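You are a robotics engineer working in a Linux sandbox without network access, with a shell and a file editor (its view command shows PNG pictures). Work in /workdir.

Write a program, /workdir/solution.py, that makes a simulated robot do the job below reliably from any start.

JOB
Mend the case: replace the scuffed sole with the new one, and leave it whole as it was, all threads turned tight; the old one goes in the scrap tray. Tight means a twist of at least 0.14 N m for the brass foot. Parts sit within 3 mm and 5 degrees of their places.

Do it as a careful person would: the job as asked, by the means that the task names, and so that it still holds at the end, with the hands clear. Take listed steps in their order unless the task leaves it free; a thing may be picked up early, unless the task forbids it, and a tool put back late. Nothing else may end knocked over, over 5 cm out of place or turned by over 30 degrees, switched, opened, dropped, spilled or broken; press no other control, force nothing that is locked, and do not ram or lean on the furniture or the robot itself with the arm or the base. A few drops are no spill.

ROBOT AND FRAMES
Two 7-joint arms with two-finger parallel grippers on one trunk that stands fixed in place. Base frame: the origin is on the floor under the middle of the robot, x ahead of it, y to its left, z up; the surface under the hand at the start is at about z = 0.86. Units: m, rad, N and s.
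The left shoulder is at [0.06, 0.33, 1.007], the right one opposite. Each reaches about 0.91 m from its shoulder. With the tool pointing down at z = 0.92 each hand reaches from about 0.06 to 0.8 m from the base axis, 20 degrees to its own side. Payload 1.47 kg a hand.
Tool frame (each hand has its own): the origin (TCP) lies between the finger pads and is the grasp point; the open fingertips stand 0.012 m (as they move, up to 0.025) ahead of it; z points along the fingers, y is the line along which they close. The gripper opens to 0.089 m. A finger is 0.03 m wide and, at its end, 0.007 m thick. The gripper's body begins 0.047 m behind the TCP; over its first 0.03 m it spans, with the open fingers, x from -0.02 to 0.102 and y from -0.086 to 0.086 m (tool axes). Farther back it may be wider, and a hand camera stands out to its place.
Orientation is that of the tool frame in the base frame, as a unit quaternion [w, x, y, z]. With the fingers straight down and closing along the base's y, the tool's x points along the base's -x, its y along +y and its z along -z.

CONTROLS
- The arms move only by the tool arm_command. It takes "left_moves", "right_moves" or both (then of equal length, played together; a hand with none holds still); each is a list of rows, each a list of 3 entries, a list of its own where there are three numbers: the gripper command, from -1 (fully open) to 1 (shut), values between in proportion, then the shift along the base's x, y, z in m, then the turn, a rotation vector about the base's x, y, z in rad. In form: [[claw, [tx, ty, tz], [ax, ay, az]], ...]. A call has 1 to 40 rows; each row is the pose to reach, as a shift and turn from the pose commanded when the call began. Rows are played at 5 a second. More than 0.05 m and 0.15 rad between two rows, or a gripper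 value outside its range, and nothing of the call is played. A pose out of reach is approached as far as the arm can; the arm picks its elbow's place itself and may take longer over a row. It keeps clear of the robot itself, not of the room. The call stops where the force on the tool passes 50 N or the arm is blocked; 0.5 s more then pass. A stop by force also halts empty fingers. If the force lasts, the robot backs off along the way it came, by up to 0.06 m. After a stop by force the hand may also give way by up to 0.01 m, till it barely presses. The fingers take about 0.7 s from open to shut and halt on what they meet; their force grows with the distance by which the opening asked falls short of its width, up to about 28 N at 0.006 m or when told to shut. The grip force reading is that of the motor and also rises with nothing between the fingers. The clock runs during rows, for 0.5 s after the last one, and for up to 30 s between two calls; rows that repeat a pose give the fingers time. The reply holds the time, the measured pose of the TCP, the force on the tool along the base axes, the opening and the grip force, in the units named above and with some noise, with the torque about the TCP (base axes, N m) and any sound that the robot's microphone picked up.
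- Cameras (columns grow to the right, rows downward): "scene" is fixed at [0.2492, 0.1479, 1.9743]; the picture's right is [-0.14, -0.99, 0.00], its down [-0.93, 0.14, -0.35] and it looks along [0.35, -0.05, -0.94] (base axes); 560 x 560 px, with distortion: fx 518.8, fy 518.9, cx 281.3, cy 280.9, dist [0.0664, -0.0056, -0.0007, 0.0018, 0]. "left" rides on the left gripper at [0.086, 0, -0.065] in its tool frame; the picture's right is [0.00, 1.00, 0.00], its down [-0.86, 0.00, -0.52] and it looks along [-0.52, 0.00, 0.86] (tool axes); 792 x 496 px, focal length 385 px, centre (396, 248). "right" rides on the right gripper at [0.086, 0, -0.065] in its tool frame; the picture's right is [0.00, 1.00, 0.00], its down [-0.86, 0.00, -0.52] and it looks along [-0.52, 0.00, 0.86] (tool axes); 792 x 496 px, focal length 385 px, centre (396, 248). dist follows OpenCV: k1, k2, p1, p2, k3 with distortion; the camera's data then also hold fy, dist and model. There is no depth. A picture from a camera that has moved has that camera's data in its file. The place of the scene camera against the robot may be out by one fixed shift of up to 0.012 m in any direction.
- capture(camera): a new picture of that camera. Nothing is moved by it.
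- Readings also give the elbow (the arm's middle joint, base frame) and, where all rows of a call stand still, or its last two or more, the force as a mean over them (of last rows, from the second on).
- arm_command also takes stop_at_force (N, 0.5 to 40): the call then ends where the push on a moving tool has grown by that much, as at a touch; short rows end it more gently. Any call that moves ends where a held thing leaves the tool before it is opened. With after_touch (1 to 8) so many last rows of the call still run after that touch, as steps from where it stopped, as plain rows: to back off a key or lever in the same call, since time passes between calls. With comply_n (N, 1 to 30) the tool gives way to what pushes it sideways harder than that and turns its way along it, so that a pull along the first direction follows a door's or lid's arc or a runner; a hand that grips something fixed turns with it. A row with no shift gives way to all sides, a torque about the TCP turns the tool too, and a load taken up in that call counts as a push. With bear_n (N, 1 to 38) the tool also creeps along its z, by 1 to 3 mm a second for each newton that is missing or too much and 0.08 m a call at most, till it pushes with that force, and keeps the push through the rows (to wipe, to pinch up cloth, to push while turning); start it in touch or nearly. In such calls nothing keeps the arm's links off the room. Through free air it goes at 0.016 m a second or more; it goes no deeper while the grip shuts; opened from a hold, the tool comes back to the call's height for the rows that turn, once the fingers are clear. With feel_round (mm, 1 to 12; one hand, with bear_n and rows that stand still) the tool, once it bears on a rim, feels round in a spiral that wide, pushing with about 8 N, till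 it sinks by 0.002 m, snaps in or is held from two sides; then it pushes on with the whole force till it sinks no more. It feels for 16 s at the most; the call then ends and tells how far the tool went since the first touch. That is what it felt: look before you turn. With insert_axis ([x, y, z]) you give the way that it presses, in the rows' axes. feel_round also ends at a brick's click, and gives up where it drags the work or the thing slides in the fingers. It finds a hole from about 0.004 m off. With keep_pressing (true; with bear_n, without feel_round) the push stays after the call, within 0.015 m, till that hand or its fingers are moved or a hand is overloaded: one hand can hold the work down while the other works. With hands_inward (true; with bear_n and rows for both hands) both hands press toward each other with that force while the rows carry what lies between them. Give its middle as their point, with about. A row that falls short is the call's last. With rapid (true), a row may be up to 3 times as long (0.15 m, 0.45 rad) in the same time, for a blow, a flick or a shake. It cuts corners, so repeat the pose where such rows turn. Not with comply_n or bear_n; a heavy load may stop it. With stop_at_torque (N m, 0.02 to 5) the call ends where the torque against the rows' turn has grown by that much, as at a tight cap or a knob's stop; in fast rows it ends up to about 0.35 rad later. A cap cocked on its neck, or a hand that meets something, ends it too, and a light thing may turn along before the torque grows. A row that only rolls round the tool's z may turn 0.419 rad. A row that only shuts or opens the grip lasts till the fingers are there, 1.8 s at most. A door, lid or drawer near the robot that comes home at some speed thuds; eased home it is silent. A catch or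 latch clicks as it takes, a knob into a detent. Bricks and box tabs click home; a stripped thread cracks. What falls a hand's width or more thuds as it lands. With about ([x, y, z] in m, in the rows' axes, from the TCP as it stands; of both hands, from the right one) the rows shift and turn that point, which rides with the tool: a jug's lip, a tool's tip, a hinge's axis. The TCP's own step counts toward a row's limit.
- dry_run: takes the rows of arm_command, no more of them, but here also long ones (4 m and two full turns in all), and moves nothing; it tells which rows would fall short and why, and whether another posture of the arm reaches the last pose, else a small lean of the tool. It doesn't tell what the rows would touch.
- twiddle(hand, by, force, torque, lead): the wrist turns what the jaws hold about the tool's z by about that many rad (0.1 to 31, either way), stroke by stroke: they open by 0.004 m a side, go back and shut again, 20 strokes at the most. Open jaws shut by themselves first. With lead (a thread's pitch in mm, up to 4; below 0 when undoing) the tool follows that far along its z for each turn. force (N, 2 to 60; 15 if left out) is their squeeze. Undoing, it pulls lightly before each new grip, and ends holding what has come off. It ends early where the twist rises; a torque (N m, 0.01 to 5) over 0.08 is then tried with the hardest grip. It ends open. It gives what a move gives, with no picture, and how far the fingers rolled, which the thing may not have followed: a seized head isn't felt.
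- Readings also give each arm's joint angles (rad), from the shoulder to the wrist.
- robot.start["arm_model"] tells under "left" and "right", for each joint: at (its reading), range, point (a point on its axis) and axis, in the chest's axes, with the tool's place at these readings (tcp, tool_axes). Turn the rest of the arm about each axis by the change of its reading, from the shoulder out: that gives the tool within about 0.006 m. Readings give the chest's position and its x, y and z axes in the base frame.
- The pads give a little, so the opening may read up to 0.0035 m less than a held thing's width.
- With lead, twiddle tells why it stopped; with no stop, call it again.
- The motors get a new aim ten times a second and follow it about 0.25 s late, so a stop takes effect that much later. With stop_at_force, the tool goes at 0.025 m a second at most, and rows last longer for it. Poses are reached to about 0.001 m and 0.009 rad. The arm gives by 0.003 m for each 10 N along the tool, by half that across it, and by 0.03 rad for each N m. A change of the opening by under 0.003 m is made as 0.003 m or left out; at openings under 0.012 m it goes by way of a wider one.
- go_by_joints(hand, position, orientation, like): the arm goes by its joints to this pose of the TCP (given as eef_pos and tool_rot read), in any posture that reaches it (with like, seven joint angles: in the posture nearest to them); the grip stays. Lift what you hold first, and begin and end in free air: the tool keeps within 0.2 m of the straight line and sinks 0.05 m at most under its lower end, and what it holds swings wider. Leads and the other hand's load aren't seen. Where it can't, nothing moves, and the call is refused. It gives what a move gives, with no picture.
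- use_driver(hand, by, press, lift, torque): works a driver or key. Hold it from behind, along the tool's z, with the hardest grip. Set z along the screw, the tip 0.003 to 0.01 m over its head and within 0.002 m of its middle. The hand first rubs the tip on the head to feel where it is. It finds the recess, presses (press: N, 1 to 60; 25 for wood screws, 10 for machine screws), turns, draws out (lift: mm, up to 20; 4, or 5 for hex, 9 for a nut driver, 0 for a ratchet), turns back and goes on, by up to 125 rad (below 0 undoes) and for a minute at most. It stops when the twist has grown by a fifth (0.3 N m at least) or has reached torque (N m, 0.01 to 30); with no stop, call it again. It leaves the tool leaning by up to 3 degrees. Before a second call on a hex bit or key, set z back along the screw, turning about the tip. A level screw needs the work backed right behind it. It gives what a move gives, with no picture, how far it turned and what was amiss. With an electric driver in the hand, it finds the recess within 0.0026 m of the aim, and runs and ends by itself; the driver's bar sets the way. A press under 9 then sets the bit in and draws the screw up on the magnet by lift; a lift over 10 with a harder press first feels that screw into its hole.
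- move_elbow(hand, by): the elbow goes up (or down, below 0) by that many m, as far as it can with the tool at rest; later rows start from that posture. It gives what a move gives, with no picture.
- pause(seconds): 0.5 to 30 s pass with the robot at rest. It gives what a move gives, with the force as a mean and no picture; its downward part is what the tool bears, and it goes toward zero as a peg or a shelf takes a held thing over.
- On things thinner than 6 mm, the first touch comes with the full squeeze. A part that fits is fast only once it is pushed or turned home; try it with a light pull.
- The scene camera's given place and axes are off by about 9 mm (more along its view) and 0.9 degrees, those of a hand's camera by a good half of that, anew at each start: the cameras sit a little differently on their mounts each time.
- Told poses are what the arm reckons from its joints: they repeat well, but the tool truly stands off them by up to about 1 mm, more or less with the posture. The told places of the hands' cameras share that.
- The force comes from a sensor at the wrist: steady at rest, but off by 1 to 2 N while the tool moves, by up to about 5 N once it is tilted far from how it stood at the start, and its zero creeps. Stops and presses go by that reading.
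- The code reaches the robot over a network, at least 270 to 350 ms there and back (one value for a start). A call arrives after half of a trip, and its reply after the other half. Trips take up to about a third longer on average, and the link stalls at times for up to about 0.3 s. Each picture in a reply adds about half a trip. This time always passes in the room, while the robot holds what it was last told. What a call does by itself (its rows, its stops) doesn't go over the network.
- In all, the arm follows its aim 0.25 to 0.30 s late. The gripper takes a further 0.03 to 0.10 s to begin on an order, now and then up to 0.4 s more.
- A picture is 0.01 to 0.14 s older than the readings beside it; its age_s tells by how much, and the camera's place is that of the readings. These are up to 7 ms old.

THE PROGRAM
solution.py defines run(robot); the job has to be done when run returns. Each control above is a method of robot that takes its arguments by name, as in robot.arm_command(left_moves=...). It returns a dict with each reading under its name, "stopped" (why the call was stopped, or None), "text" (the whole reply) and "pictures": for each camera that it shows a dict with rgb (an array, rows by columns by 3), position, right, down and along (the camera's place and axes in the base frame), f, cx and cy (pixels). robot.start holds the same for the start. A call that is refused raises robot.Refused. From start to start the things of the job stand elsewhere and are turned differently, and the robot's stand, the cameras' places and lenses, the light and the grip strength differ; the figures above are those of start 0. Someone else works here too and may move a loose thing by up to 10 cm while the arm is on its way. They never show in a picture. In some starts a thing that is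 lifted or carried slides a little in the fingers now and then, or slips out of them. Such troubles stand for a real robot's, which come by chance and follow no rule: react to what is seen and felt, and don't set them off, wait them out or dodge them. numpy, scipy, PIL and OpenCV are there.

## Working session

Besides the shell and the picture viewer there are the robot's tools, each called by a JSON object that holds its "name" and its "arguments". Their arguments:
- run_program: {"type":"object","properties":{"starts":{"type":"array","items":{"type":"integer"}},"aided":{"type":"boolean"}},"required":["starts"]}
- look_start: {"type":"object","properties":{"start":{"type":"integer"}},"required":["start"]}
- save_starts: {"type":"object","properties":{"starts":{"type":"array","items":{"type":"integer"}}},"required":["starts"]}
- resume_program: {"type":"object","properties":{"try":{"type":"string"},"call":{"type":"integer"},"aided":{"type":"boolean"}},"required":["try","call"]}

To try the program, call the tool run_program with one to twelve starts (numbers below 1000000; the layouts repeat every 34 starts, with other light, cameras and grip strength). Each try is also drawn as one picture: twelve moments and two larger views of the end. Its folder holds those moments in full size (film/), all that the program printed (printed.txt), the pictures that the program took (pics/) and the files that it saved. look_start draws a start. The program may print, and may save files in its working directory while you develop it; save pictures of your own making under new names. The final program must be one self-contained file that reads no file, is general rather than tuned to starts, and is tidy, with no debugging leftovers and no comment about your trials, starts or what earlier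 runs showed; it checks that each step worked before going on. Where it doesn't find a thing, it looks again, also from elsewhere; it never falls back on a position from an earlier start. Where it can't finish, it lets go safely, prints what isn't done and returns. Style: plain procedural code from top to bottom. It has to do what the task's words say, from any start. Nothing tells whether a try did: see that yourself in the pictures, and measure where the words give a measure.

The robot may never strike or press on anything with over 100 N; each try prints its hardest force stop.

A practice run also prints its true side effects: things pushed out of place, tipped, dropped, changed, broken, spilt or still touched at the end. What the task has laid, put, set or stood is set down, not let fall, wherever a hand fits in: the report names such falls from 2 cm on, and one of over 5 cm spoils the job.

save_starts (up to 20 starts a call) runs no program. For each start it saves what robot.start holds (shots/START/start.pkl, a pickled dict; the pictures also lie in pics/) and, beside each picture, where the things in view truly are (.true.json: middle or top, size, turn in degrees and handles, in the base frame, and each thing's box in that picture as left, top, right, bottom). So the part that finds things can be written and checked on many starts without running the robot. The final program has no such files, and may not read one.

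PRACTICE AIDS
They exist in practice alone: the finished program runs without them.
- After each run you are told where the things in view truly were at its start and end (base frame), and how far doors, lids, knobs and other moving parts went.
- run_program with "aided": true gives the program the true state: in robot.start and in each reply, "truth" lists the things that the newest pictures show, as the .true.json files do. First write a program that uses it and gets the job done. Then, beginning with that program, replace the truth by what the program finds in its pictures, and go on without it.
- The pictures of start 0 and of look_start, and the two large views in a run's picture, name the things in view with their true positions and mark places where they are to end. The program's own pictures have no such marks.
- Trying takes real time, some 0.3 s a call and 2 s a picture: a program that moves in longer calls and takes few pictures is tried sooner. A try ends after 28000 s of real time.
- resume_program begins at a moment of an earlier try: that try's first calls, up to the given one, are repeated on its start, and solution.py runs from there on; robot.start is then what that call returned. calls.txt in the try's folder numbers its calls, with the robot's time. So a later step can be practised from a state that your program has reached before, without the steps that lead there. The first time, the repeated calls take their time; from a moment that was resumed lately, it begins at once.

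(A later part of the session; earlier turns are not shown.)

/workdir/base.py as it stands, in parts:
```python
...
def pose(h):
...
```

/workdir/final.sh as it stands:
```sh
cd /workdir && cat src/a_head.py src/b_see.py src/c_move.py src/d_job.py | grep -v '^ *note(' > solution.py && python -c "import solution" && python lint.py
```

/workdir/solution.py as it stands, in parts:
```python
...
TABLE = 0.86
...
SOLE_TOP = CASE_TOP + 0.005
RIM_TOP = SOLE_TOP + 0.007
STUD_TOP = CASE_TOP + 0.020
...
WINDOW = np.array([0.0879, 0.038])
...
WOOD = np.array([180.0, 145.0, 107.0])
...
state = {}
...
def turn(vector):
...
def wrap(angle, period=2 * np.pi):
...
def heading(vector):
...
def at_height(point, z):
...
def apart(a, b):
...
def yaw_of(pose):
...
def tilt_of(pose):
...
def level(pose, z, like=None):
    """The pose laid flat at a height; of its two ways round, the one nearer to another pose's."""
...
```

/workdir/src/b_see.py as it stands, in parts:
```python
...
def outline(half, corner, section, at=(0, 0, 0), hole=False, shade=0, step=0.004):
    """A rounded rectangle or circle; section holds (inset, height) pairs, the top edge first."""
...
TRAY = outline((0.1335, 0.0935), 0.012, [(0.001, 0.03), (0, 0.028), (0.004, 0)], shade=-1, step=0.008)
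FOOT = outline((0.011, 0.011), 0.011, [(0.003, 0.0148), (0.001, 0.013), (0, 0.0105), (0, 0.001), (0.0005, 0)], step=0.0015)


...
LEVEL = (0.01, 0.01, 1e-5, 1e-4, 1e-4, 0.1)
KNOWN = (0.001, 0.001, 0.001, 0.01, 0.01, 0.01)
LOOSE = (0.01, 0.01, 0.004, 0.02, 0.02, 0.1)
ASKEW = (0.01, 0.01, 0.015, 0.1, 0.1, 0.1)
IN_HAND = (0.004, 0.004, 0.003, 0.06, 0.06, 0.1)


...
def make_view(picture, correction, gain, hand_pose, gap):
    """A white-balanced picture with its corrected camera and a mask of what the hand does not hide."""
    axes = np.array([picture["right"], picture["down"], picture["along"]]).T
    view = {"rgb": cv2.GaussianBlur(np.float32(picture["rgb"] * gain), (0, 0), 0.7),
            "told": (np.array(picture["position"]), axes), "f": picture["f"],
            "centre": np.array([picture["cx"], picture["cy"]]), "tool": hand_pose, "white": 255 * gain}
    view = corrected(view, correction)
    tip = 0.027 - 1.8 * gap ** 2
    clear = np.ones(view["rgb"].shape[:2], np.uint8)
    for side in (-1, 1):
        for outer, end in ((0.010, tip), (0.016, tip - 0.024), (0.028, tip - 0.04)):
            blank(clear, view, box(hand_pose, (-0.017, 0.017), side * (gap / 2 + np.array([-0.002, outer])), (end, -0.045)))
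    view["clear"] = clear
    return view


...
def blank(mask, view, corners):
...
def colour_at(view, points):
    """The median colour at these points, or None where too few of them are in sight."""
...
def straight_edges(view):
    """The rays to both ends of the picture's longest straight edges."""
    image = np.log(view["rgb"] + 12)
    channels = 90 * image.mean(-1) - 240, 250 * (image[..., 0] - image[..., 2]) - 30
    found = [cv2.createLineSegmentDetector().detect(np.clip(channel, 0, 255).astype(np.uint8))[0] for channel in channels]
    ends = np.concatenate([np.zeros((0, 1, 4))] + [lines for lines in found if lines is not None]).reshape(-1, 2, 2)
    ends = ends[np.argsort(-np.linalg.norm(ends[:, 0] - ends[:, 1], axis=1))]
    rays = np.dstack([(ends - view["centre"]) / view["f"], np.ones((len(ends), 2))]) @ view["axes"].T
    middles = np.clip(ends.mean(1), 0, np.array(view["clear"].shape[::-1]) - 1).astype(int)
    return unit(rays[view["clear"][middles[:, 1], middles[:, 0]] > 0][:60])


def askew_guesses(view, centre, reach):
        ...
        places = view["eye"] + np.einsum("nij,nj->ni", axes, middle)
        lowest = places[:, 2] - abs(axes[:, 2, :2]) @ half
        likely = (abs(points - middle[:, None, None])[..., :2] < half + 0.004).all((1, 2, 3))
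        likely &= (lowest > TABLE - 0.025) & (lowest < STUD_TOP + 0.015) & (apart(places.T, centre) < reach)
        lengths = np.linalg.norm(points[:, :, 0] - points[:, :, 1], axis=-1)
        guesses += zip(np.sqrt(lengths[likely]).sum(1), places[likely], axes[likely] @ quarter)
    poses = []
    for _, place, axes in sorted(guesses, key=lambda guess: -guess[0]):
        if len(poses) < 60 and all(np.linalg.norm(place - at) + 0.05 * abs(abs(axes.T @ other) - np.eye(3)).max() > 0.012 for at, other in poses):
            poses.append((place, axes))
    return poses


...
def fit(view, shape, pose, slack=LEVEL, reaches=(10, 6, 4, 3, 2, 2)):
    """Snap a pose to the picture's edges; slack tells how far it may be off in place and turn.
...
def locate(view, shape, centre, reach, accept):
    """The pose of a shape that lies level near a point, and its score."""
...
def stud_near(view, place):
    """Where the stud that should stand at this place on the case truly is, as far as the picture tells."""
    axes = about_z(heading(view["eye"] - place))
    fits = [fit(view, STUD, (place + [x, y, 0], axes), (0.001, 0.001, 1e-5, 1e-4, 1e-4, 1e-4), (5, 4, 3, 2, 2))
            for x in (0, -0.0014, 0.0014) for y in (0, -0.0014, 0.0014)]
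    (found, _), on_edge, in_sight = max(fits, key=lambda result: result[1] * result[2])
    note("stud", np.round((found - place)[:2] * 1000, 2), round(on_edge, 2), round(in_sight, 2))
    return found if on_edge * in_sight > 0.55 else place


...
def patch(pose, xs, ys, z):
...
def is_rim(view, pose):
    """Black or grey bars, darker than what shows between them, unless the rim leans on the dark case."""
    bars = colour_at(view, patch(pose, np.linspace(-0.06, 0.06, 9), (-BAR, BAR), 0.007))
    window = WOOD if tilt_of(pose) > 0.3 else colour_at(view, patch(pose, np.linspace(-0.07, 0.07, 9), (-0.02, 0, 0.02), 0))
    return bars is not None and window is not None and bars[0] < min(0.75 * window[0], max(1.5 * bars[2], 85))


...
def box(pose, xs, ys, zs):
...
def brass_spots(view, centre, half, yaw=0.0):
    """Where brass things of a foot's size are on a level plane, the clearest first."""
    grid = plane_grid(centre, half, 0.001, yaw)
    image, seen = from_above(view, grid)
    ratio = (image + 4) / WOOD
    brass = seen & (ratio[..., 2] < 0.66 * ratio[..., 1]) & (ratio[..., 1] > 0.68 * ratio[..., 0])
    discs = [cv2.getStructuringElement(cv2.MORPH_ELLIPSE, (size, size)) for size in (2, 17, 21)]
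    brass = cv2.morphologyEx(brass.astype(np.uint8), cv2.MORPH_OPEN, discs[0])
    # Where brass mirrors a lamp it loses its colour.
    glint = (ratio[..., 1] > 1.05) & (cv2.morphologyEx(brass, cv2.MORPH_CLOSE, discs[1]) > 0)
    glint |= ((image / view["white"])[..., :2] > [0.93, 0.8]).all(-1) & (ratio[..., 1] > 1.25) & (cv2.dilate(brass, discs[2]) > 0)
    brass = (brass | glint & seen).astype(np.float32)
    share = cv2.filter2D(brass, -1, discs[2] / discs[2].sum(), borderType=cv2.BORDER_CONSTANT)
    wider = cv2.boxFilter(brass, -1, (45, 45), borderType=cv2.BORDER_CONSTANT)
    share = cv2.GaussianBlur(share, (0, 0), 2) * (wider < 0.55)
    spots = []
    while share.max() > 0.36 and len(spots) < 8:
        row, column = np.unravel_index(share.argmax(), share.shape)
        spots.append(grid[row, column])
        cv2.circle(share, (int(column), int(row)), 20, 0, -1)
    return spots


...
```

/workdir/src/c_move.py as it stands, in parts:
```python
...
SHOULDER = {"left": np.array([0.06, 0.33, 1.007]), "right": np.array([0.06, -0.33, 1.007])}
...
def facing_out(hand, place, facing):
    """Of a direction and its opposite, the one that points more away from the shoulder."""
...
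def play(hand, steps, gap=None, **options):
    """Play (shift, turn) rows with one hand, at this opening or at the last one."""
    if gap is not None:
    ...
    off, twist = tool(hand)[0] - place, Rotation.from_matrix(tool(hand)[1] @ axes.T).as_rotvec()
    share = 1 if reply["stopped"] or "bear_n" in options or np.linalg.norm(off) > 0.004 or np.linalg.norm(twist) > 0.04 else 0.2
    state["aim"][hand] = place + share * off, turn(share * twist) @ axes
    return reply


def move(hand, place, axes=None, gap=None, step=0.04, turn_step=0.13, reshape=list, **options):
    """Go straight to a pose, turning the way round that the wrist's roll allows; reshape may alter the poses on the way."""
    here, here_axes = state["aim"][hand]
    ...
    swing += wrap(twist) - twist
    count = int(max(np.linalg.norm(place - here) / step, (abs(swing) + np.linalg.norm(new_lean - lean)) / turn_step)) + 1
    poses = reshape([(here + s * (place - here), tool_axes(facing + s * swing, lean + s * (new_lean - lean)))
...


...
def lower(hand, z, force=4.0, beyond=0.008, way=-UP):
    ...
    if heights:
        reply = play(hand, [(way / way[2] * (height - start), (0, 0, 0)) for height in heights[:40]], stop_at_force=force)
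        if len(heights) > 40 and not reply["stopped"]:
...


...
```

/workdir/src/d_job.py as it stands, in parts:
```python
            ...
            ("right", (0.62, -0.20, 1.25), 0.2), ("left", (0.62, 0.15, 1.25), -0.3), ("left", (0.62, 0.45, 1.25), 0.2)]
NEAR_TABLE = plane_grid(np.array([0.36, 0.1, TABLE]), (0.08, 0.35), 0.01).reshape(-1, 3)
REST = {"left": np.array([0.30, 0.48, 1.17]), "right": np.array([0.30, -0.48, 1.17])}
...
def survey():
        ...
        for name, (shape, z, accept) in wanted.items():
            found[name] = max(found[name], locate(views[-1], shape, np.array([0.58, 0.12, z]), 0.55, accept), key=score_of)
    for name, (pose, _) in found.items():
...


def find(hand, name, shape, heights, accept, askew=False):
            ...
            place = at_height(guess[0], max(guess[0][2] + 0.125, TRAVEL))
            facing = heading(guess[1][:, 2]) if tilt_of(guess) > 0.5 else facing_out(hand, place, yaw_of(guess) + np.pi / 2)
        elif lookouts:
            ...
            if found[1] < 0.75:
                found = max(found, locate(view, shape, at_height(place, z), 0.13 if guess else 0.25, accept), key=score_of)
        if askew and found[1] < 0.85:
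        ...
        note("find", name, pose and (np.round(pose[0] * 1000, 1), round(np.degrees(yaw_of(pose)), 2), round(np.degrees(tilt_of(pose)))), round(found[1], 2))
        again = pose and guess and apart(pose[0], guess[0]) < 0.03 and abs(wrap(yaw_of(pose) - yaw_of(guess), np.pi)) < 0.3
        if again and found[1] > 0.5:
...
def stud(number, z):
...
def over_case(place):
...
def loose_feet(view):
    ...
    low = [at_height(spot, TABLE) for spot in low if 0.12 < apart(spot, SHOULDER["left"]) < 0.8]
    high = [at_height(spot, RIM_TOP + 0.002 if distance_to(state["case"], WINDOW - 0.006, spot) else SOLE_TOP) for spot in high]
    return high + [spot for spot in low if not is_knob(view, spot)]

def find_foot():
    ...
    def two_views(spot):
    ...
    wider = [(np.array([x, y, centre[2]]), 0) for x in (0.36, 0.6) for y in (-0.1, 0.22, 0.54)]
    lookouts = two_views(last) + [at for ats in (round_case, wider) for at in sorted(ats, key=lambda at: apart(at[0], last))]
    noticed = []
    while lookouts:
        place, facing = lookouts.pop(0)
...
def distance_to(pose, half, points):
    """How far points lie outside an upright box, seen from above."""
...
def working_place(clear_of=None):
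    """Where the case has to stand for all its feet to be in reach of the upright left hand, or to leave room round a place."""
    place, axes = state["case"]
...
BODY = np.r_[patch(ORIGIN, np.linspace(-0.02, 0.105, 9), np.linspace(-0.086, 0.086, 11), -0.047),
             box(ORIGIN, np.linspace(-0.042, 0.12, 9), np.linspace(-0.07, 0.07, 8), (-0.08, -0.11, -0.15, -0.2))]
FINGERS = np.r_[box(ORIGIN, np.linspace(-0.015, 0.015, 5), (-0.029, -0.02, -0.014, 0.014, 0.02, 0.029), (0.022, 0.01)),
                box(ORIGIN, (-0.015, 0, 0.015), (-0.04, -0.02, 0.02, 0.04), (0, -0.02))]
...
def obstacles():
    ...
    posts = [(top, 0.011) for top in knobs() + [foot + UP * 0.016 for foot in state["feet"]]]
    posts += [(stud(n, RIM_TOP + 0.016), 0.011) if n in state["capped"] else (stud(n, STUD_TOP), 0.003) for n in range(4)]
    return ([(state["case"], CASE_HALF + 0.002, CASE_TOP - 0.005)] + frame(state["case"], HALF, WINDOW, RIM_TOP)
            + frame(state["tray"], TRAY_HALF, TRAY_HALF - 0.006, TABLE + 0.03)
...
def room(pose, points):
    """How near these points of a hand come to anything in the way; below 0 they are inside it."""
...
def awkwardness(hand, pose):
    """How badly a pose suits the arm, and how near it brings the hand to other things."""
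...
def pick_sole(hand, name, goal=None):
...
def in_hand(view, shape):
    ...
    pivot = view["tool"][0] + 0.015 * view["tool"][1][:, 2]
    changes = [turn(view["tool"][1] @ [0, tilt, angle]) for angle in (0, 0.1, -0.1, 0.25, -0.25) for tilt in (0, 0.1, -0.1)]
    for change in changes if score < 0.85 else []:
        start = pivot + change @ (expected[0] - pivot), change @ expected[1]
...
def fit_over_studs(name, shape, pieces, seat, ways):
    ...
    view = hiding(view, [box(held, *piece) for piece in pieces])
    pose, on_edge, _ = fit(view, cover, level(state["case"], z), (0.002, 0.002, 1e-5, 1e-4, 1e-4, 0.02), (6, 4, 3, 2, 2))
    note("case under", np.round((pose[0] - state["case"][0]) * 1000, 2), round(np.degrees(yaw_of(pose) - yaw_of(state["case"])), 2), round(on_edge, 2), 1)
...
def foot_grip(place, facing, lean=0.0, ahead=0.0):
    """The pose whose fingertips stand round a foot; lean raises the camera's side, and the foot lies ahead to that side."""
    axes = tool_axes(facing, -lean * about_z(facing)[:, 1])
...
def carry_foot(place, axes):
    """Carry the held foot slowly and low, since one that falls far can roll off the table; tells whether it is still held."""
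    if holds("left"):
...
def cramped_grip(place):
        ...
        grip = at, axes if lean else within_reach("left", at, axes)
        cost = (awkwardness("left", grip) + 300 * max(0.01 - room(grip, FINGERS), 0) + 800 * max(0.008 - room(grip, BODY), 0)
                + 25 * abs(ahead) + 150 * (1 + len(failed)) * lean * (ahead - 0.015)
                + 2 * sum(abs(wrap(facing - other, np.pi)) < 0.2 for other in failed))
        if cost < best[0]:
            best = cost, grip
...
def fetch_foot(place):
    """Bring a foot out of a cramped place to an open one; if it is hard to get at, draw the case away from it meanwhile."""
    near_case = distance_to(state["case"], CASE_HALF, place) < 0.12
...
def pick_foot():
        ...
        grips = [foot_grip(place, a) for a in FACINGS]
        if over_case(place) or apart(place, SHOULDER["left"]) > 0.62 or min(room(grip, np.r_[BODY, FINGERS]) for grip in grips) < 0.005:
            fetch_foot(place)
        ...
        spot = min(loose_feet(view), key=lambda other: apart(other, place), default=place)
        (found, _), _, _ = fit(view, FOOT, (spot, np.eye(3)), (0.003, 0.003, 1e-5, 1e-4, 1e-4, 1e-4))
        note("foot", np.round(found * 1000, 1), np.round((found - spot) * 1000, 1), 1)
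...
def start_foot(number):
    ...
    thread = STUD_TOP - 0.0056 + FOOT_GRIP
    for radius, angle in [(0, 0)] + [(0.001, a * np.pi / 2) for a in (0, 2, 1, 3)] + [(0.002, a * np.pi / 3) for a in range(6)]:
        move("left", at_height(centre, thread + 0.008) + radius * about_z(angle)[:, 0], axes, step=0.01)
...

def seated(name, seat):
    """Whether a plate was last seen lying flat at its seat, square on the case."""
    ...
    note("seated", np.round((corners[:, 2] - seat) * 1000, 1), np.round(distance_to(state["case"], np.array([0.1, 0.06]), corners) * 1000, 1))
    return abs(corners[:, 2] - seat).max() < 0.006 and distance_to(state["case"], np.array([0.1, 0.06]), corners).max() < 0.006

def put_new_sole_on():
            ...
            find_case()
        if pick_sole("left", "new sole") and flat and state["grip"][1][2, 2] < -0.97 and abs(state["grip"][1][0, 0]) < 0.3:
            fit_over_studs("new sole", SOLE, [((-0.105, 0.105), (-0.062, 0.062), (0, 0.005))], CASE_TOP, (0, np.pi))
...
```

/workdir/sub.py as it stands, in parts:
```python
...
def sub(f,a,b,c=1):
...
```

```bash
cd /workdir && cp -r src src_039 && cp solution.py /tmp/before.py && python - <<'E'
from sub import *
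B,C,D='b_see.py','c_move.py','d_job.py'
sub(B,'FOOT = outline((0.011, 0.011), 0.011, [(0.003, 0.0148), (0.001, 0.013), (0, 0.0105), (0, 0.001), (0.0005, 0)], step=0.0015)',
 'FOOT = outline((0.011, 0.011), 0.011, [(0.003, 0.0148), (0.001, 0.013), (0, 0.0105), (0, 0.001), (0.0005, 0)],\n               step=0.0015)')
sub(B,'            blank(clear, view, box(hand_pose, (-0.017, 0.017), side * (gap / 2 + np.array([-0.002, outer])), (end, -0.045)))',
 '            faces = side * (gap / 2 + np.array([-0.002, outer]))\n            blank(clear, view, box(hand_pose, (-0.017, 0.017), faces, (end, -0.045)))')
sub(B,'    found = [cv2.createLineSegmentDetector().detect(np.clip(channel, 0, 255).astype(np.uint8))[0] for channel in channels]',
 '    found = [cv2.createLineSegmentDetector().detect(np.clip(channel, 0, 255).astype(np.uint8))[0]\n             for channel in channels]')
sub(B,'        if len(poses) < 60 and all(np.linalg.norm(place - at) + 0.05 * abs(abs(axes.T @ other) - np.eye(3)).max() > 0.012 for at, other in poses):',
 '        gaps = (np.linalg.norm(place - at) + 0.05 * abs(abs(axes.T @ other) - np.eye(3)).max() for at, other in poses)\n        if len(poses) < 60 and all(gap > 0.012 for gap in gaps):')
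sub(B,'    window = WOOD if tilt_of(pose) > 0.3 else colour_at(view, patch(pose, np.linspace(-0.07, 0.07, 9), (-0.02, 0, 0.02), 0))',
 '    middle = patch(pose, np.linspace(-0.07, 0.07, 9), (-0.02, 0, 0.02), 0)\n    window = WOOD if tilt_of(pose) > 0.3 else colour_at(view, middle)')
sub(B,'    glint |= ((image / view["white"])[..., :2] > [0.93, 0.8]).all(-1) & (ratio[..., 1] > 1.25) & (cv2.dilate(brass, discs[2]) > 0)',
 '    burnt_out = ((image / view["white"])[..., :2] > [0.93, 0.8]).all(-1) & (ratio[..., 1] > 1.25)\n    glint |= burnt_out & (cv2.dilate(brass, discs[2]) > 0)')
sub(C,'    share = 1 if reply["stopped"] or "bear_n" in options or np.linalg.norm(off) > 0.004 or np.linalg.norm(twist) > 0.04 else 0.2',
 '    share = 1 if reply["stopped"] or np.linalg.norm(off) > 0.004 or np.linalg.norm(twist) > 0.04 else 0.2')
sub(C,'"""Go straight to a pose, turning the way round that the wrist\'s roll allows; reshape may alter the poses on the way."""',
 '"""Go straight to a pose, turning the way round that the wrist allows; reshape may alter the poses on the way."""')
sub(C,'    count = int(max(np.linalg.norm(place - here) / step, (abs(swing) + np.linalg.norm(new_lean - lean)) / turn_step)) + 1',
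 '    turning = abs(swing) + np.linalg.norm(new_lean - lean)\n    count = int(max(np.linalg.norm(place - here) / step, turning / turn_step)) + 1')
sub(C,'        reply = play(hand, [(way / way[2] * (height - start), (0, 0, 0)) for height in heights[:40]], stop_at_force=force)',
 '        steps = [(way / way[2] * (height - start), (0, 0, 0)) for height in heights[:40]]\n        reply = play(hand, steps, stop_at_force=force)')
sub(D,'            found[name] = max(found[name], locate(views[-1], shape, np.array([0.58, 0.12, z]), 0.55, accept), key=score_of)',
 '            sighting = locate(views[-1], shape, at_height(MID_TABLE, z), 0.55, accept)\n            found[name] = max(found[name], sighting, key=score_of)')
sub(D,'NEAR_TABLE = plane_grid','MID_TABLE = np.array([0.58, 0.12, TABLE])\nNEAR_TABLE = plane_grid')
sub(D,'            facing = heading(guess[1][:, 2]) if tilt_of(guess) > 0.5 else facing_out(hand, place, yaw_of(guess) + np.pi / 2)',
 '            steep = tilt_of(guess) > 0.5\n            facing = heading(guess[1][:, 2]) if steep else facing_out(hand, place, yaw_of(guess) + np.pi / 2)')
sub(D,'                found = max(found, locate(view, shape, at_height(place, z), 0.13 if guess else 0.25, accept), key=score_of)',
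 '                sighting = locate(view, shape, at_height(place, z), 0.13 if guess else 0.25, accept)\n                found = max(found, sighting, key=score_of)')
sub(D,'        again = pose and guess and apart(pose[0], guess[0]) < 0.03 and abs(wrap(yaw_of(pose) - yaw_of(guess), np.pi)) < 0.3',
 '        again = (pose and guess and apart(pose[0], guess[0]) < 0.03\n                 and abs(wrap(yaw_of(pose) - yaw_of(guess), np.pi)) < 0.3)')
sub(D,'    high = [at_height(spot, RIM_TOP + 0.002 if distance_to(state["case"], WINDOW - 0.006, spot) else SOLE_TOP) for spot in high]',
 '    high = [at_height(spot, RIM_TOP + 0.002 if distance_to(state["case"], WINDOW - 0.006, spot) else SOLE_TOP)\n            for spot in high]')
sub(D,'    lookouts = two_views(last) + [at for ats in (round_case, wider) for at in sorted(ats, key=lambda at: apart(at[0], last))]',
 '    lookouts = two_views(last)\n    for ring in (round_case, wider):\n        lookouts += sorted(ring, key=lambda lookout: apart(lookout[0], last))')
sub(D,'"""Where the case has to stand for all its feet to be in reach of the upright left hand, or to leave room round a place."""',
 '"""Where the case has to stand for the upright left hand to reach all its feet, or to leave room round a place."""')
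sub(D,'    posts += [(stud(n, RIM_TOP + 0.016), 0.011) if n in state["capped"] else (stud(n, STUD_TOP), 0.003) for n in range(4)]',
 '    posts += [(stud(n, RIM_TOP + 0.016), 0.011) if n in state["capped"] else (stud(n, STUD_TOP), 0.003)\n              for n in range(4)]')
sub(D,'    changes = [turn(view["tool"][1] @ [0, tilt, angle]) for angle in (0, 0.1, -0.1, 0.25, -0.25) for tilt in (0, 0.1, -0.1)]',
 '    changes = [turn(view["tool"][1] @ [0, tilt, angle])\n               for angle, tilt in product((0, 0.1, -0.1, 0.25, -0.25), (0, 0.1, -0.1))]')
sub(D,'level(state["case"], z), (0.002, 0.002, 1e-5, 1e-4, 1e-4, 0.02), (6, 4, 3, 2, 2))','level(state["case"], z), KNOWN_LEVEL, (6, 4, 3, 2, 2))')
sub(B,'KNOWN = (0.001, 0.001, 0.001, 0.01, 0.01, 0.01)\n','KNOWN = (0.001, 0.001, 0.001, 0.01, 0.01, 0.01)\nKNOWN_LEVEL = (0.002, 0.002, 1e-5, 1e-4, 1e-4, 0.02)\nSTANDING = (0.003, 0.003, 1e-5, 1e-4, 1e-4, 1e-4)\nPINNED = (0.001, 0.001, 1e-5, 1e-4, 1e-4, 1e-4)\n')
sub(B,'(0.001, 0.001, 1e-5, 1e-4, 1e-4, 1e-4), (5, 4, 3, 2, 2))','PINNED, (5, 4, 3, 2, 2))',2)
sub(D,'(found, _), _, _ = fit(view, FOOT, (spot, np.eye(3)), (0.003, 0.003, 1e-5, 1e-4, 1e-4, 1e-4))','found, _ = fit(view, FOOT, (spot, np.eye(3)), STANDING)[0]')
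sub(D,'"""The pose whose fingertips stand round a foot; lean raises the camera\'s side, and the foot lies ahead to that side."""',
 '"""The pose whose fingertips stand round a foot; lean raises the camera\'s side, and the foot lies ahead there."""')
sub(D,'"""Carry the held foot slowly and low, since one that falls far can roll off the table; tells whether it is still held."""',
 '"""Carry the held foot slowly and low, as one that falls far can roll away; tells whether it is still held."""')
sub(D,'''        cost = (awkwardness("left", grip) + 300 * max(0.01 - room(grip, FINGERS), 0) + 800 * max(0.008 - room(grip, BODY), 0)
                + 25 * abs(ahead) + 150 * (1 + len(failed)) * lean * (ahead - 0.015)
''','''        cost = (awkwardness("left", grip)
                + 300 * max(0.01 - room(grip, FINGERS), 0) + 800 * max(0.008 - room(grip, BODY), 0)
                + 25 * abs(ahead) + 150 * (1 + len(failed)) * lean * (ahead - 0.015)
''')
sub(D,'"""Bring a foot out of a cramped place to an open one; if it is hard to get at, draw the case away from it meanwhile."""',
 '"""Bring a foot out of a cramped place to an open one, drawing the case away if it is hard to get at."""')
sub(D,'        if over_case(place) or apart(place, SHOULDER["left"]) > 0.62 or min(room(grip, np.r_[BODY, FINGERS]) for grip in grips) < 0.005:',
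 '        cramped = min(room(grip, np.r_[BODY, FINGERS]) for grip in grips) < 0.005\n        if over_case(place) or cramped or apart(place, SHOULDER["left"]) > 0.62:')
sub(D,'    for radius, angle in [(0, 0)] + [(0.001, a * np.pi / 2) for a in (0, 2, 1, 3)] + [(0.002, a * np.pi / 3) for a in range(6)]:',
 '    rings = [(0.001, a * np.pi / 2) for a in (0, 2, 1, 3)] + [(0.002, a * np.pi / 3) for a in range(6)]\n    for radius, angle in [(0, 0)] + rings:')
sub(D,'    return abs(corners[:, 2] - seat).max() < 0.006 and distance_to(state["case"], np.array([0.1, 0.06]), corners).max() < 0.006',
 '    overhang = distance_to(state["case"], np.array([0.1, 0.06]), corners).max()\n    return abs(corners[:, 2] - seat).max() < 0.006 and overhang < 0.006')
sub(D,'        if pick_sole("left", "new sole") and flat and state["grip"][1][2, 2] < -0.97 and abs(state["grip"][1][0, 0]) < 0.3:',
 '        if pick_sole("left", "new sole") and flat and held_square():')
sub(D,'def seated(name, seat):','''def held_square():
    """Whether the held sole is square to the fingers, with its long side across the hand camera's view."""
    axes = state["grip"][1]
    return axes[2, 2] < -0.97 and abs(axes[0, 0]) < 0.3


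def seated(name, seat):''')
E
grep -n bear_n src/[a-d]*.py; sh final.sh; awk 'length>120 {print NR": "$0}' solution.py; wc -l solution.py
```

```text
1721 solution.py
```

```bash
cd /workdir && md5sum solution.py && cp solution.py final_v1.py && grep -n -E "note|truth|open\(|pickle|print" solution.py | cut -c1-140; for n in 5001 5002 5003 5004 5005 5006 5007 5008 5009 5010 5011 5012; do echo -n "$((n % 34)) "; done
```

```text
c6c00e3cbb5929cb728a88b9218f76fd  solution.py
756:    state["bare"] = bare_table([hiding(view, [case]) for view in views]) | footprint(state["case"], CASE_HALF + 0.028)
757:    state["bare"] &= 1 - footprint(state["new sole"], HALF + 0.01)
906:def footprint(pose, half):
916:        free &= 1 - footprint(pose, half)
924:        free &= 1 - footprint(pose, size)
1718:        print("Done: the new sole is on, the feet are tight, and the old sole is in the tray.")
1720:        print(f"Stopped: {trouble}. Not done: {', '.join(to_do)}.")
3 4 5 6 7 8 9 10 11 12 13 14 
```

{"name": "run_program", "arguments": {"starts": [5001,5002,5003,5004,5005,5006,5007,5008,5009,5010,5011,5012]}}

```text
start 5001: the program ran to its end; ended at 1063 s after 498 calls; force stops 0; side effects: none; picture: runs/040_start5001/film.png
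truly, at the start (base frame, m): green vanity case middle [0.634, 0.181, 0.92], turned -110.0 degrees; new sole middle [0.669, 0.453, 0.882], turned -28.0 degrees; guard rim middle [0.638, 0.179, 0.968], turned -110.0 degrees; brass foot middle [0.622, 0.273, 0.98], turned -110.0 degrees; brass foot middle [0.566, 0.119, 0.98], turned -110.0 degrees; brass foot middle [0.711, 0.24, 0.98], turned -110.0 degrees; brass foot middle [0.655, 0.086, 0.98], turned -110.0 degrees; scuffed sole middle [0.638, 0.179, 0.974], turned -110.0 degrees; scrap tray top [0.606, -0.136, 0.863], turned -87.0 degrees; scrap tray middle [0.606, -0.136, 0.875], turned -87.0 degrees
truly, at the end (base frame, m): green vanity case middle [0.628, 0.174, 0.92], turned -110.0 degrees; new sole middle [0.632, 0.171, 0.974], turned -110.0 degrees; guard rim middle [0.633, 0.171, 0.968], turned -110.0 degrees; brass foot middle [0.616, 0.265, 0.98], turned 43.0 degrees; brass foot middle [0.56, 0.111, 0.98], turned 31.0 degrees; brass foot middle [0.705, 0.233, 0.98], turned -27.0 degrees; brass foot middle [0.649, 0.079, 0.98], turned 1.0 degrees; scuffed sole middle [0.607, -0.135, 0.878], turned -87.0 degrees; scrap tray top [0.606, -0.136, 0.863], turned -87.0 degrees; repair board middle [0.601, 0.534, 0.864], turned -97.0 degrees
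Done: the new sole is on, the feet are tight, and the old sole is in the tray.

start 5002: the program ran to its end; ended at 1244 s after 597 calls; force stops 0; side effects: none; picture: runs/040_start5002/film.png
truly, at the start (base frame, m): green vanity case middle [0.609, 0.214, 0.92], turned -84.0 degrees; new sole middle [0.758, 0.554, 0.882], turned -27.0 degrees; guard rim middle [0.613, 0.215, 0.968], turned -84.0 degrees; brass foot middle [0.557, 0.291, 0.98], turned -84.0 degrees; brass foot middle [0.575, 0.128, 0.98], turned -84.0 degrees; brass foot middle [0.651, 0.301, 0.98], turned -84.0 degrees; brass foot middle [0.669, 0.138, 0.98], turned -84.0 degrees; scuffed sole middle [0.613, 0.215, 0.974], turned -84.0 degrees; scrap tray top [0.576, -0.098, 0.863], turned -95.0 degrees; scrap tray middle [0.576, -0.098, 0.875], turned -95.0 degrees
truly, at the end (base frame, m): green vanity case middle [0.607, 0.214, 0.92], turned -84.0 degrees; new sole middle [0.612, 0.214, 0.974], turned -84.0 degrees; guard rim middle [0.611, 0.213, 0.968], turned -84.0 degrees; brass foot middle [0.556, 0.291, 0.98], turned 81.0 degrees; brass foot middle [0.573, 0.128, 0.98], turned -171.0 degrees; brass foot middle [0.65, 0.301, 0.98], turned 4.0 degrees; brass foot middle [0.668, 0.138, 0.98], turned -55.0 degrees; scuffed sole middle [0.577, -0.098, 0.878], turned -95.0 degrees; scrap tray top [0.576, -0.098, 0.863], turned -95.0 degrees
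Done: the new sole is on, the feet are tight, and the old sole is in the tray.

start 5003: the program ran to its end; ended at 1109 s after 505 calls; force stops 0; side effects: none; picture: runs/040_start5003/film.png
truly, at the start (base frame, m): green vanity case middle [0.563, 0.041, 0.92], turned -66.0 degrees; new sole middle [0.546, 0.353, 0.882], turned -142.0 degrees; guard rim middle [0.567, 0.043, 0.968], turned -66.0 degrees; brass foot middle [0.491, 0.099, 0.98], turned -66.0 degrees; brass foot middle [0.557, -0.052, 0.98], turned -66.0 degrees; brass foot middle [0.578, 0.137, 0.98], turned -66.0 degrees; brass foot middle [0.644, -0.013, 0.98], turned -66.0 degrees; scuffed sole middle [0.567, 0.043, 0.974], turned -66.0 degrees; scrap tray top [0.568, -0.263, 0.863], turned -72.0 degrees; scrap tray middle [0.568, -0.263, 0.875], turned -72.0 degrees; repair board middle [0.536, 0.361, 0.864], turned -97.0 degrees
truly, at the end (base frame, m): green vanity case middle [0.562, 0.043, 0.92], turned -66.0 degrees; new sole middle [0.566, 0.045, 0.974], turned -66.0 degrees; guard rim middle [0.567, 0.044, 0.968], turned -66.0 degrees; brass foot middle [0.49, 0.1, 0.98], turned 34.0 degrees; brass foot middle [0.556, -0.05, 0.98], turned -10.0 degrees; brass foot middle [0.577, 0.139, 0.98], turned 93.0 degrees; brass foot middle [0.643, -0.012, 0.98], turned 28.0 degrees; scuffed sole middle [0.567, -0.262, 0.878], turned -72.0 degrees; scrap tray top [0.568, -0.263, 0.863], turned -72.0 degrees; repair board middle [0.536, 0.361, 0.864], turned -97.0 degrees
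Done: the new sole is on, the feet are tight, and the old sole is in the tray.

start 5004: the program ran to its end; ended at 1080 s after 498 calls; force stops 0; side effects: none; picture: runs/040_start5004/film.png
truly, at the start (base frame, m): green vanity case middle [0.586, 0.097, 0.92], turned -102.0 degrees; new sole middle [0.718, 0.452, 0.882], turned 110.0 degrees; guard rim middle [0.59, 0.096, 0.968], turned -102.0 degrees; brass foot middle [0.562, 0.186, 0.98], turned -102.0 degrees; brass foot middle [0.526, 0.026, 0.98], turned -102.0 degrees; brass foot middle [0.654, 0.166, 0.98], turned -102.0 degrees; brass foot middle [0.619, 0.006, 0.98], turned -102.0 degrees; scuffed sole middle [0.59, 0.096, 0.974], turned -102.0 degrees; scrap tray top [0.677, -0.223, 0.863], turned -108.0 degrees
truly, at the end (base frame, m): green vanity case middle [0.586, 0.102, 0.92], turned -103.0 degrees; new sole middle [0.592, 0.101, 0.974], turned 77.0 degrees; guard rim middle [0.59, 0.101, 0.968], turned -103.0 degrees; brass foot middle [0.563, 0.191, 0.98], turned 50.0 degrees; brass foot middle [0.526, 0.031, 0.98], turned 33.0 degrees; brass foot middle [0.655, 0.17, 0.98], turned 7.0 degrees; brass foot middle [0.618, 0.01, 0.98], turned 19.0 degrees; scuffed sole middle [0.678, -0.223, 0.878], turned -108.0 degrees; scrap tray top [0.677, -0.223, 0.863], turned -108.0 degrees
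Done: the new sole is on, the feet are tight, and the old sole is in the tray.

start 5005: the program ran to its end; ended at 1034 s after 470 calls; force stops 0; side effects: none; picture: runs/040_start5005/film.png
truly, at the start (base frame, m): green vanity case middle [0.532, 0.142, 0.92], turned -105.0 degrees; new sole middle [0.639, 0.503, 0.882], turned 180.0 degrees; guard rim middle [0.536, 0.141, 0.968], turned -105.0 degrees; brass foot middle [0.512, 0.233, 0.98], turned -105.0 degrees; brass foot middle [0.469, 0.075, 0.98], turned -105.0 degrees; brass foot middle [0.604, 0.208, 0.98], turned -105.0 degrees; brass foot middle [0.561, 0.05, 0.98], turned -105.0 degrees; scuffed sole middle [0.536, 0.141, 0.974], turned -105.0 degrees; scrap tray top [0.565, -0.165, 0.863], turned -86.0 degrees; scrap tray middle [0.565, -0.165, 0.875], turned -86.0 degrees
truly, at the end (base frame, m): green vanity case middle [0.531, 0.141, 0.92], turned -105.0 degrees; new sole middle [0.536, 0.14, 0.974], turned 75.0 degrees; guard rim middle [0.535, 0.139, 0.968], turned -106.0 degrees; brass foot middle [0.511, 0.231, 0.98], turned 45.0 degrees; brass foot middle [0.468, 0.073, 0.98], turned 43.0 degrees; brass foot middle [0.603, 0.206, 0.98], turned 15.0 degrees; brass foot middle [0.56, 0.048, 0.98], turned 25.0 degrees; scuffed sole middle [0.564, -0.165, 0.878], turned -85.0 degrees; scrap tray top [0.565, -0.165, 0.863], turned -86.0 degrees; repair board middle [0.554, 0.474, 0.864], turned -101.0 degrees
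Done: the new sole is on, the feet are tight, and the old sole is in the tray.

start 5006: the program ran to its end; ended at 1069 s after 495 calls; force stops 0; side effects: none; picture: runs/040_start5006/film.png
truly, at the start (base frame, m): green vanity case middle [0.522, 0.151, 0.92], turned -140.0 degrees; new sole middle [0.699, 0.522, 0.882], turned -140.0 degrees; guard rim middle [0.525, 0.147, 0.968], turned -140.0 degrees; brass foot middle [0.557, 0.237, 0.98], turned -140.0 degrees; brass foot middle [0.431, 0.131, 0.98], turned -140.0 degrees; brass foot middle [0.618, 0.164, 0.98], turned -140.0 degrees; brass foot middle [0.492, 0.058, 0.98], turned -140.0 degrees; scuffed sole middle [0.525, 0.147, 0.974], turned -140.0 degrees; scrap tray top [0.728, -0.18, 0.863], turned -92.0 degrees
truly, at the end (base frame, m): green vanity case middle [0.522, 0.152, 0.92], turned -141.0 degrees; new sole middle [0.525, 0.149, 0.974], turned 40.0 degrees; guard rim middle [0.525, 0.149, 0.968], turned -141.0 degrees; brass foot middle [0.558, 0.238, 0.98], turned 3.0 degrees; brass foot middle [0.431, 0.134, 0.98], turned -12.0 degrees; brass foot middle [0.618, 0.164, 0.98], turned -28.0 degrees; brass foot middle [0.492, 0.06, 0.98], turned 25.0 degrees; scuffed sole middle [0.728, -0.179, 0.878], turned -92.0 degrees; scrap tray top [0.728, -0.18, 0.863], turned -92.0 degrees; repair board middle [0.607, 0.474, 0.864], turned -79.0 degrees
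Done: the new sole is on, the feet are tight, and the old sole is in the tray.

start 5007: the program ran to its end; ended at 1160 s after 541 calls; force stops 0; side effects: none; picture: runs/040_start5007/film.png
truly, at the start (base frame, m): green vanity case middle [0.547, 0.143, 0.92], turned -53.0 degrees; new sole middle [0.569, 0.499, 0.882], turned -134.0 degrees; guard rim middle [0.55, 0.146, 0.968], turned -53.0 degrees; brass foot middle [0.463, 0.183, 0.98], turned -53.0 degrees; brass foot middle [0.561, 0.052, 0.98], turned -53.0 degrees; brass foot middle [0.54, 0.24, 0.98], turned -53.0 degrees; brass foot middle [0.637, 0.108, 0.98], turned -53.0 degrees; scuffed sole middle [0.55, 0.146, 0.974], turned -53.0 degrees; scrap tray top [0.588, -0.192, 0.863], turned -60.0 degrees; scrap tray middle [0.588, -0.192, 0.875], turned -60.0 degrees
truly, at the end (base frame, m): green vanity case middle [0.546, 0.143, 0.92], turned -53.0 degrees; new sole middle [0.549, 0.145, 0.974], turned -53.0 degrees; guard rim middle [0.549, 0.146, 0.968], turned -53.0 degrees; brass foot middle [0.462, 0.182, 0.98], turned 84.0 degrees; brass foot middle [0.561, 0.051, 0.98], turned 65.0 degrees; brass foot middle [0.538, 0.239, 0.98], turned 104.0 degrees; brass foot middle [0.637, 0.108, 0.98], turned 124.0 degrees; scuffed sole middle [0.589, -0.192, 0.878], turned -60.0 degrees; scrap tray top [0.588, -0.192, 0.863], turned -60.0 degrees; repair board middle [0.59, 0.467, 0.864], turned -83.0 degrees
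Done: the new sole is on, the feet are tight, and the old sole is in the tray.

start 5008: the program ran to its end; ended at 1077 s after 505 calls; force stops 0; side effects: none; picture: runs/040_start5008/film.png
truly, at the start (base frame, m): green vanity case middle [0.576, 0.156, 0.92], turned -107.0 degrees; new sole middle [0.713, 0.556, 0.882], turned -98.0 degrees; guard rim middle [0.581, 0.155, 0.968], turned -107.0 degrees; brass foot middle [0.559, 0.247, 0.98], turned -107.0 degrees; brass foot middle [0.511, 0.09, 0.98], turned -107.0 degrees; brass foot middle [0.65, 0.219, 0.98], turned -107.0 degrees; brass foot middle [0.602, 0.062, 0.98], turned -107.0 degrees; scuffed sole middle [0.581, 0.155, 0.974], turned -107.0 degrees; scrap tray top [0.633, -0.136, 0.863], turned -91.0 degrees; scrap tray middle [0.633, -0.136, 0.875], turned -91.0 degrees
truly, at the end (base frame, m): green vanity case middle [0.574, 0.153, 0.92], turned -107.0 degrees; new sole middle [0.578, 0.151, 0.974], turned -106.0 degrees; guard rim middle [0.578, 0.152, 0.968], turned -106.0 degrees; brass foot middle [0.557, 0.244, 0.98], turned 41.0 degrees; brass foot middle [0.51, 0.087, 0.98], turned 13.0 degrees; brass foot middle [0.648, 0.217, 0.98], turned 0.0 degrees; brass foot middle [0.601, 0.06, 0.98], turned 11.0 degrees; scuffed sole middle [0.632, -0.137, 0.878], turned -91.0 degrees; scrap tray top [0.633, -0.136, 0.863], turned -91.0 degrees; repair board middle [0.562, 0.481, 0.864], turned -91.0 degrees
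Done: the new sole is on, the feet are tight, and the old sole is in the tray.

start 5009: the program ran to its end; ended at 1148 s after 519 calls; force stops 0; side effects: none; picture: runs/040_start5009/film.png
truly, at the start (base frame, m): green vanity case middle [0.51, -0.022, 0.92], turned -78.0 degrees; new sole middle [0.792, 0.32, 0.882], turned -169.0 degrees; guard rim middle [0.515, -0.021, 0.968], turned -78.0 degrees; brass foot middle [0.451, 0.049, 0.98], turned -78.0 degrees; brass foot middle [0.485, -0.111, 0.98], turned -78.0 degrees; brass foot middle [0.544, 0.069, 0.98], turned -78.0 degrees; brass foot middle [0.578, -0.092, 0.98], turned -78.0 degrees; scuffed sole middle [0.515, -0.021, 0.974], turned -78.0 degrees; scrap tray top [0.569, -0.337, 0.863], turned -71.0 degrees; repair board middle [0.632, 0.27, 0.864], turned -92.0 degrees
truly, at the end (base frame, m): green vanity case middle [0.507, -0.02, 0.92], turned -79.0 degrees; new sole middle [0.513, -0.019, 0.974], turned -79.0 degrees; guard rim middle [0.513, -0.019, 0.968], turned -79.0 degrees; brass foot middle [0.449, 0.052, 0.98], turned 64.0 degrees; brass foot middle [0.481, -0.109, 0.98], turned 14.0 degrees; brass foot middle [0.542, 0.07, 0.98], turned 78.0 degrees; brass foot middle [0.575, -0.091, 0.98], turned 26.0 degrees; scuffed sole middle [0.569, -0.335, 0.878], turned 109.0 degrees; scrap tray top [0.569, -0.337, 0.863], turned -71.0 degrees; scrap tray middle [0.569, -0.337, 0.875], turned -71.0 degrees
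Done: the new sole is on, the feet are tight, and the old sole is in the tray.

start 5010: the program ran to its end; ended at 1064 s after 496 calls; force stops 0; side effects: none; picture: runs/040_start5010/film.png
truly, at the start (base frame, m): green vanity case middle [0.634, 0.141, 0.92], turned -81.0 degrees; new sole middle [0.548, 0.43, 0.882], turned -21.0 degrees; guard rim middle [0.638, 0.142, 0.968], turned -81.0 degrees; brass foot middle [0.579, 0.215, 0.98], turned -81.0 degrees; brass foot middle [0.604, 0.054, 0.98], turned -81.0 degrees; brass foot middle [0.672, 0.23, 0.98], turned -81.0 degrees; brass foot middle [0.698, 0.068, 0.98], turned -81.0 degrees; scuffed sole middle [0.638, 0.142, 0.974], turned -81.0 degrees; scrap tray top [0.648, -0.186, 0.863], turned -91.0 degrees
truly, at the end (base frame, m): green vanity case middle [0.634, 0.144, 0.92], turned -80.0 degrees; new sole middle [0.638, 0.145, 0.974], turned -80.0 degrees; guard rim middle [0.637, 0.143, 0.968], turned -80.0 degrees; brass foot middle [0.577, 0.218, 0.98], turned 78.0 degrees; brass foot middle [0.605, 0.056, 0.98], turned 72.0 degrees; brass foot middle [0.671, 0.233, 0.98], turned 25.0 degrees; brass foot middle [0.698, 0.072, 0.98], turned 22.0 degrees; scuffed sole middle [0.649, -0.186, 0.878], turned -91.0 degrees; scrap tray top [0.648, -0.186, 0.863], turned -91.0 degrees; repair board middle [0.573, 0.471, 0.864], turned -110.0 degrees
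Done: the new sole is on, the feet are tight, and the old sole is in the tray.

start 5011: the program ran to its end; ended at 1005 s after 470 calls; force stops 0; side effects: none; picture: runs/040_start5011/film.png
truly, at the start (base frame, m): green vanity case middle [0.452, 0.215, 0.92], turned -90.0 degrees; new sole middle [0.661, 0.574, 0.882], turned -120.0 degrees; guard rim middle [0.456, 0.215, 0.968], turned -90.0 degrees; brass foot middle [0.409, 0.297, 0.98], turned -90.0 degrees; brass foot middle [0.408, 0.133, 0.98], turned -90.0 degrees; brass foot middle [0.504, 0.297, 0.98], turned -90.0 degrees; brass foot middle [0.503, 0.133, 0.98], turned -90.0 degrees; scuffed sole middle [0.456, 0.215, 0.974], turned -90.0 degrees; scrap tray top [0.632, -0.11, 0.863], turned -64.0 degrees
truly, at the end (base frame, m): green vanity case middle [0.452, 0.216, 0.92], turned -90.0 degrees; new sole middle [0.456, 0.217, 0.974], turned -90.0 degrees; guard rim middle [0.456, 0.216, 0.968], turned -91.0 degrees; brass foot middle [0.409, 0.298, 0.98], turned -38.0 degrees; brass foot middle [0.408, 0.134, 0.98], turned 31.0 degrees; brass foot middle [0.504, 0.298, 0.98], turned 32.0 degrees; brass foot middle [0.503, 0.134, 0.98], turned 70.0 degrees; scuffed sole middle [0.632, -0.111, 0.878], turned -64.0 degrees; repair board middle [0.555, 0.505, 0.864], turned -93.0 degrees
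Done: the new sole is on, the feet are tight, and the old sole is in the tray.

start 5012: the program ran to its end; ended at 1073 s after 498 calls; force stops 0; side effects: none; picture: runs/040_start5012/film.png
truly, at the start (base frame, m): green vanity case middle [0.546, 0.181, 0.92], turned -70.0 degrees; new sole middle [0.601, 0.478, 0.882], turned -36.0 degrees; guard rim middle [0.55, 0.182, 0.968], turned -70.0 degrees; brass foot middle [0.478, 0.244, 0.98], turned -70.0 degrees; brass foot middle [0.533, 0.089, 0.98], turned -70.0 degrees; brass foot middle [0.567, 0.276, 0.98], turned -70.0 degrees; brass foot middle [0.622, 0.121, 0.98], turned -70.0 degrees; scuffed sole middle [0.55, 0.182, 0.974], turned -70.0 degrees; scrap tray top [0.603, -0.123, 0.863], turned -94.0 degrees; scrap tray middle [0.603, -0.123, 0.875], turned -94.0 degrees
truly, at the end (base frame, m): green vanity case middle [0.545, 0.179, 0.92], turned -71.0 degrees; new sole middle [0.549, 0.182, 0.974], turned -71.0 degrees; guard rim middle [0.549, 0.181, 0.968], turned -71.0 degrees; brass foot middle [0.477, 0.242, 0.98], turned 57.0 degrees; brass foot middle [0.531, 0.088, 0.98], turned 77.0 degrees; brass foot middle [0.567, 0.274, 0.98], turned 71.0 degrees; brass foot middle [0.621, 0.119, 0.98], turned 45.0 degrees; scuffed sole middle [0.603, -0.123, 0.878], turned -94.0 degrees; scrap tray top [0.603, -0.123, 0.863], turned -94.0 degrees
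Done: the new sole is on, the feet are tight, and the old sole is in the tray.
```

```bash
cd /workdir && ls runs/040_start5001 runs/040_start5001/film | tr '\n' ' ' | cut -c1-500; cat > ends.py <<'E'
import sys,glob,cv2,numpy as np
ims=[]
for r in sorted(glob.glob('runs/%s_*'%sys.argv[1])):
    f=sorted(glob.glob(r+'/film/*'))
    f=[x for x in f if 'scene' in x or True]
    im=cv2.imread(r+'/film.png')[600:1000,120:520]
    im=cv2.resize(im[130:370,20:400],(380,240)); cv2.putText(im,r[-4:],(4,16),0,0.55,(255,255,255),2); ims.append(im)
while len(ims)%4: ims.append(ims[0]*0)
cv2.imwrite('pics/ends.png',np.vstack([np.hstack(ims[i:i+4]) for i in range(0,len(ims),4)]))
E
python ends.py 040; echo; head -5 runs/040_start5002/calls.txt | cut -c1-200
```

```text
runs/040_start5001: calls.txt film film.png pics printed.txt solution.py  runs/040_start5001/film: 00_0s.png 01_39s.png 02_74s.png 03_113s.png 04_166s.png 05_236s.png 06_374s.png 07_516s.png 08_674s.png 09_794s.png 10_930s.png 11_1063s.png 

1 1.4 s arm_command
2 1.8 s capture
3 2.4 s capture
4 6.0 s arm_command
5 6.5 s capture
```

View /workdir/pics/ends.png

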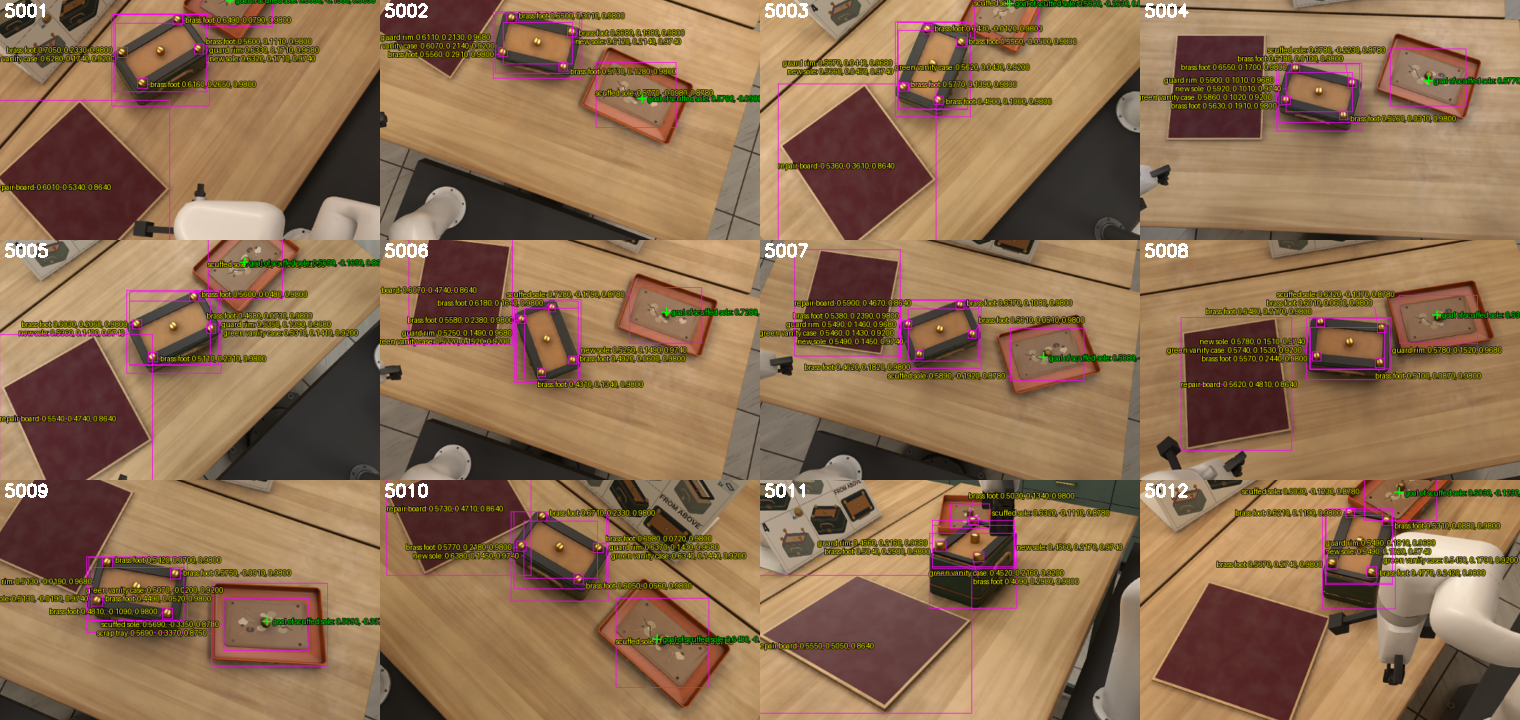

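```bash
cd /workdir && cut -d' ' -f4- runs/040_*/calls.txt | cut -c1-80 | sort | uniq -c | sort -rn | head
```

```text
   5083 arm_command
    930 capture
     48 twiddle
     30 go_by_joints
```

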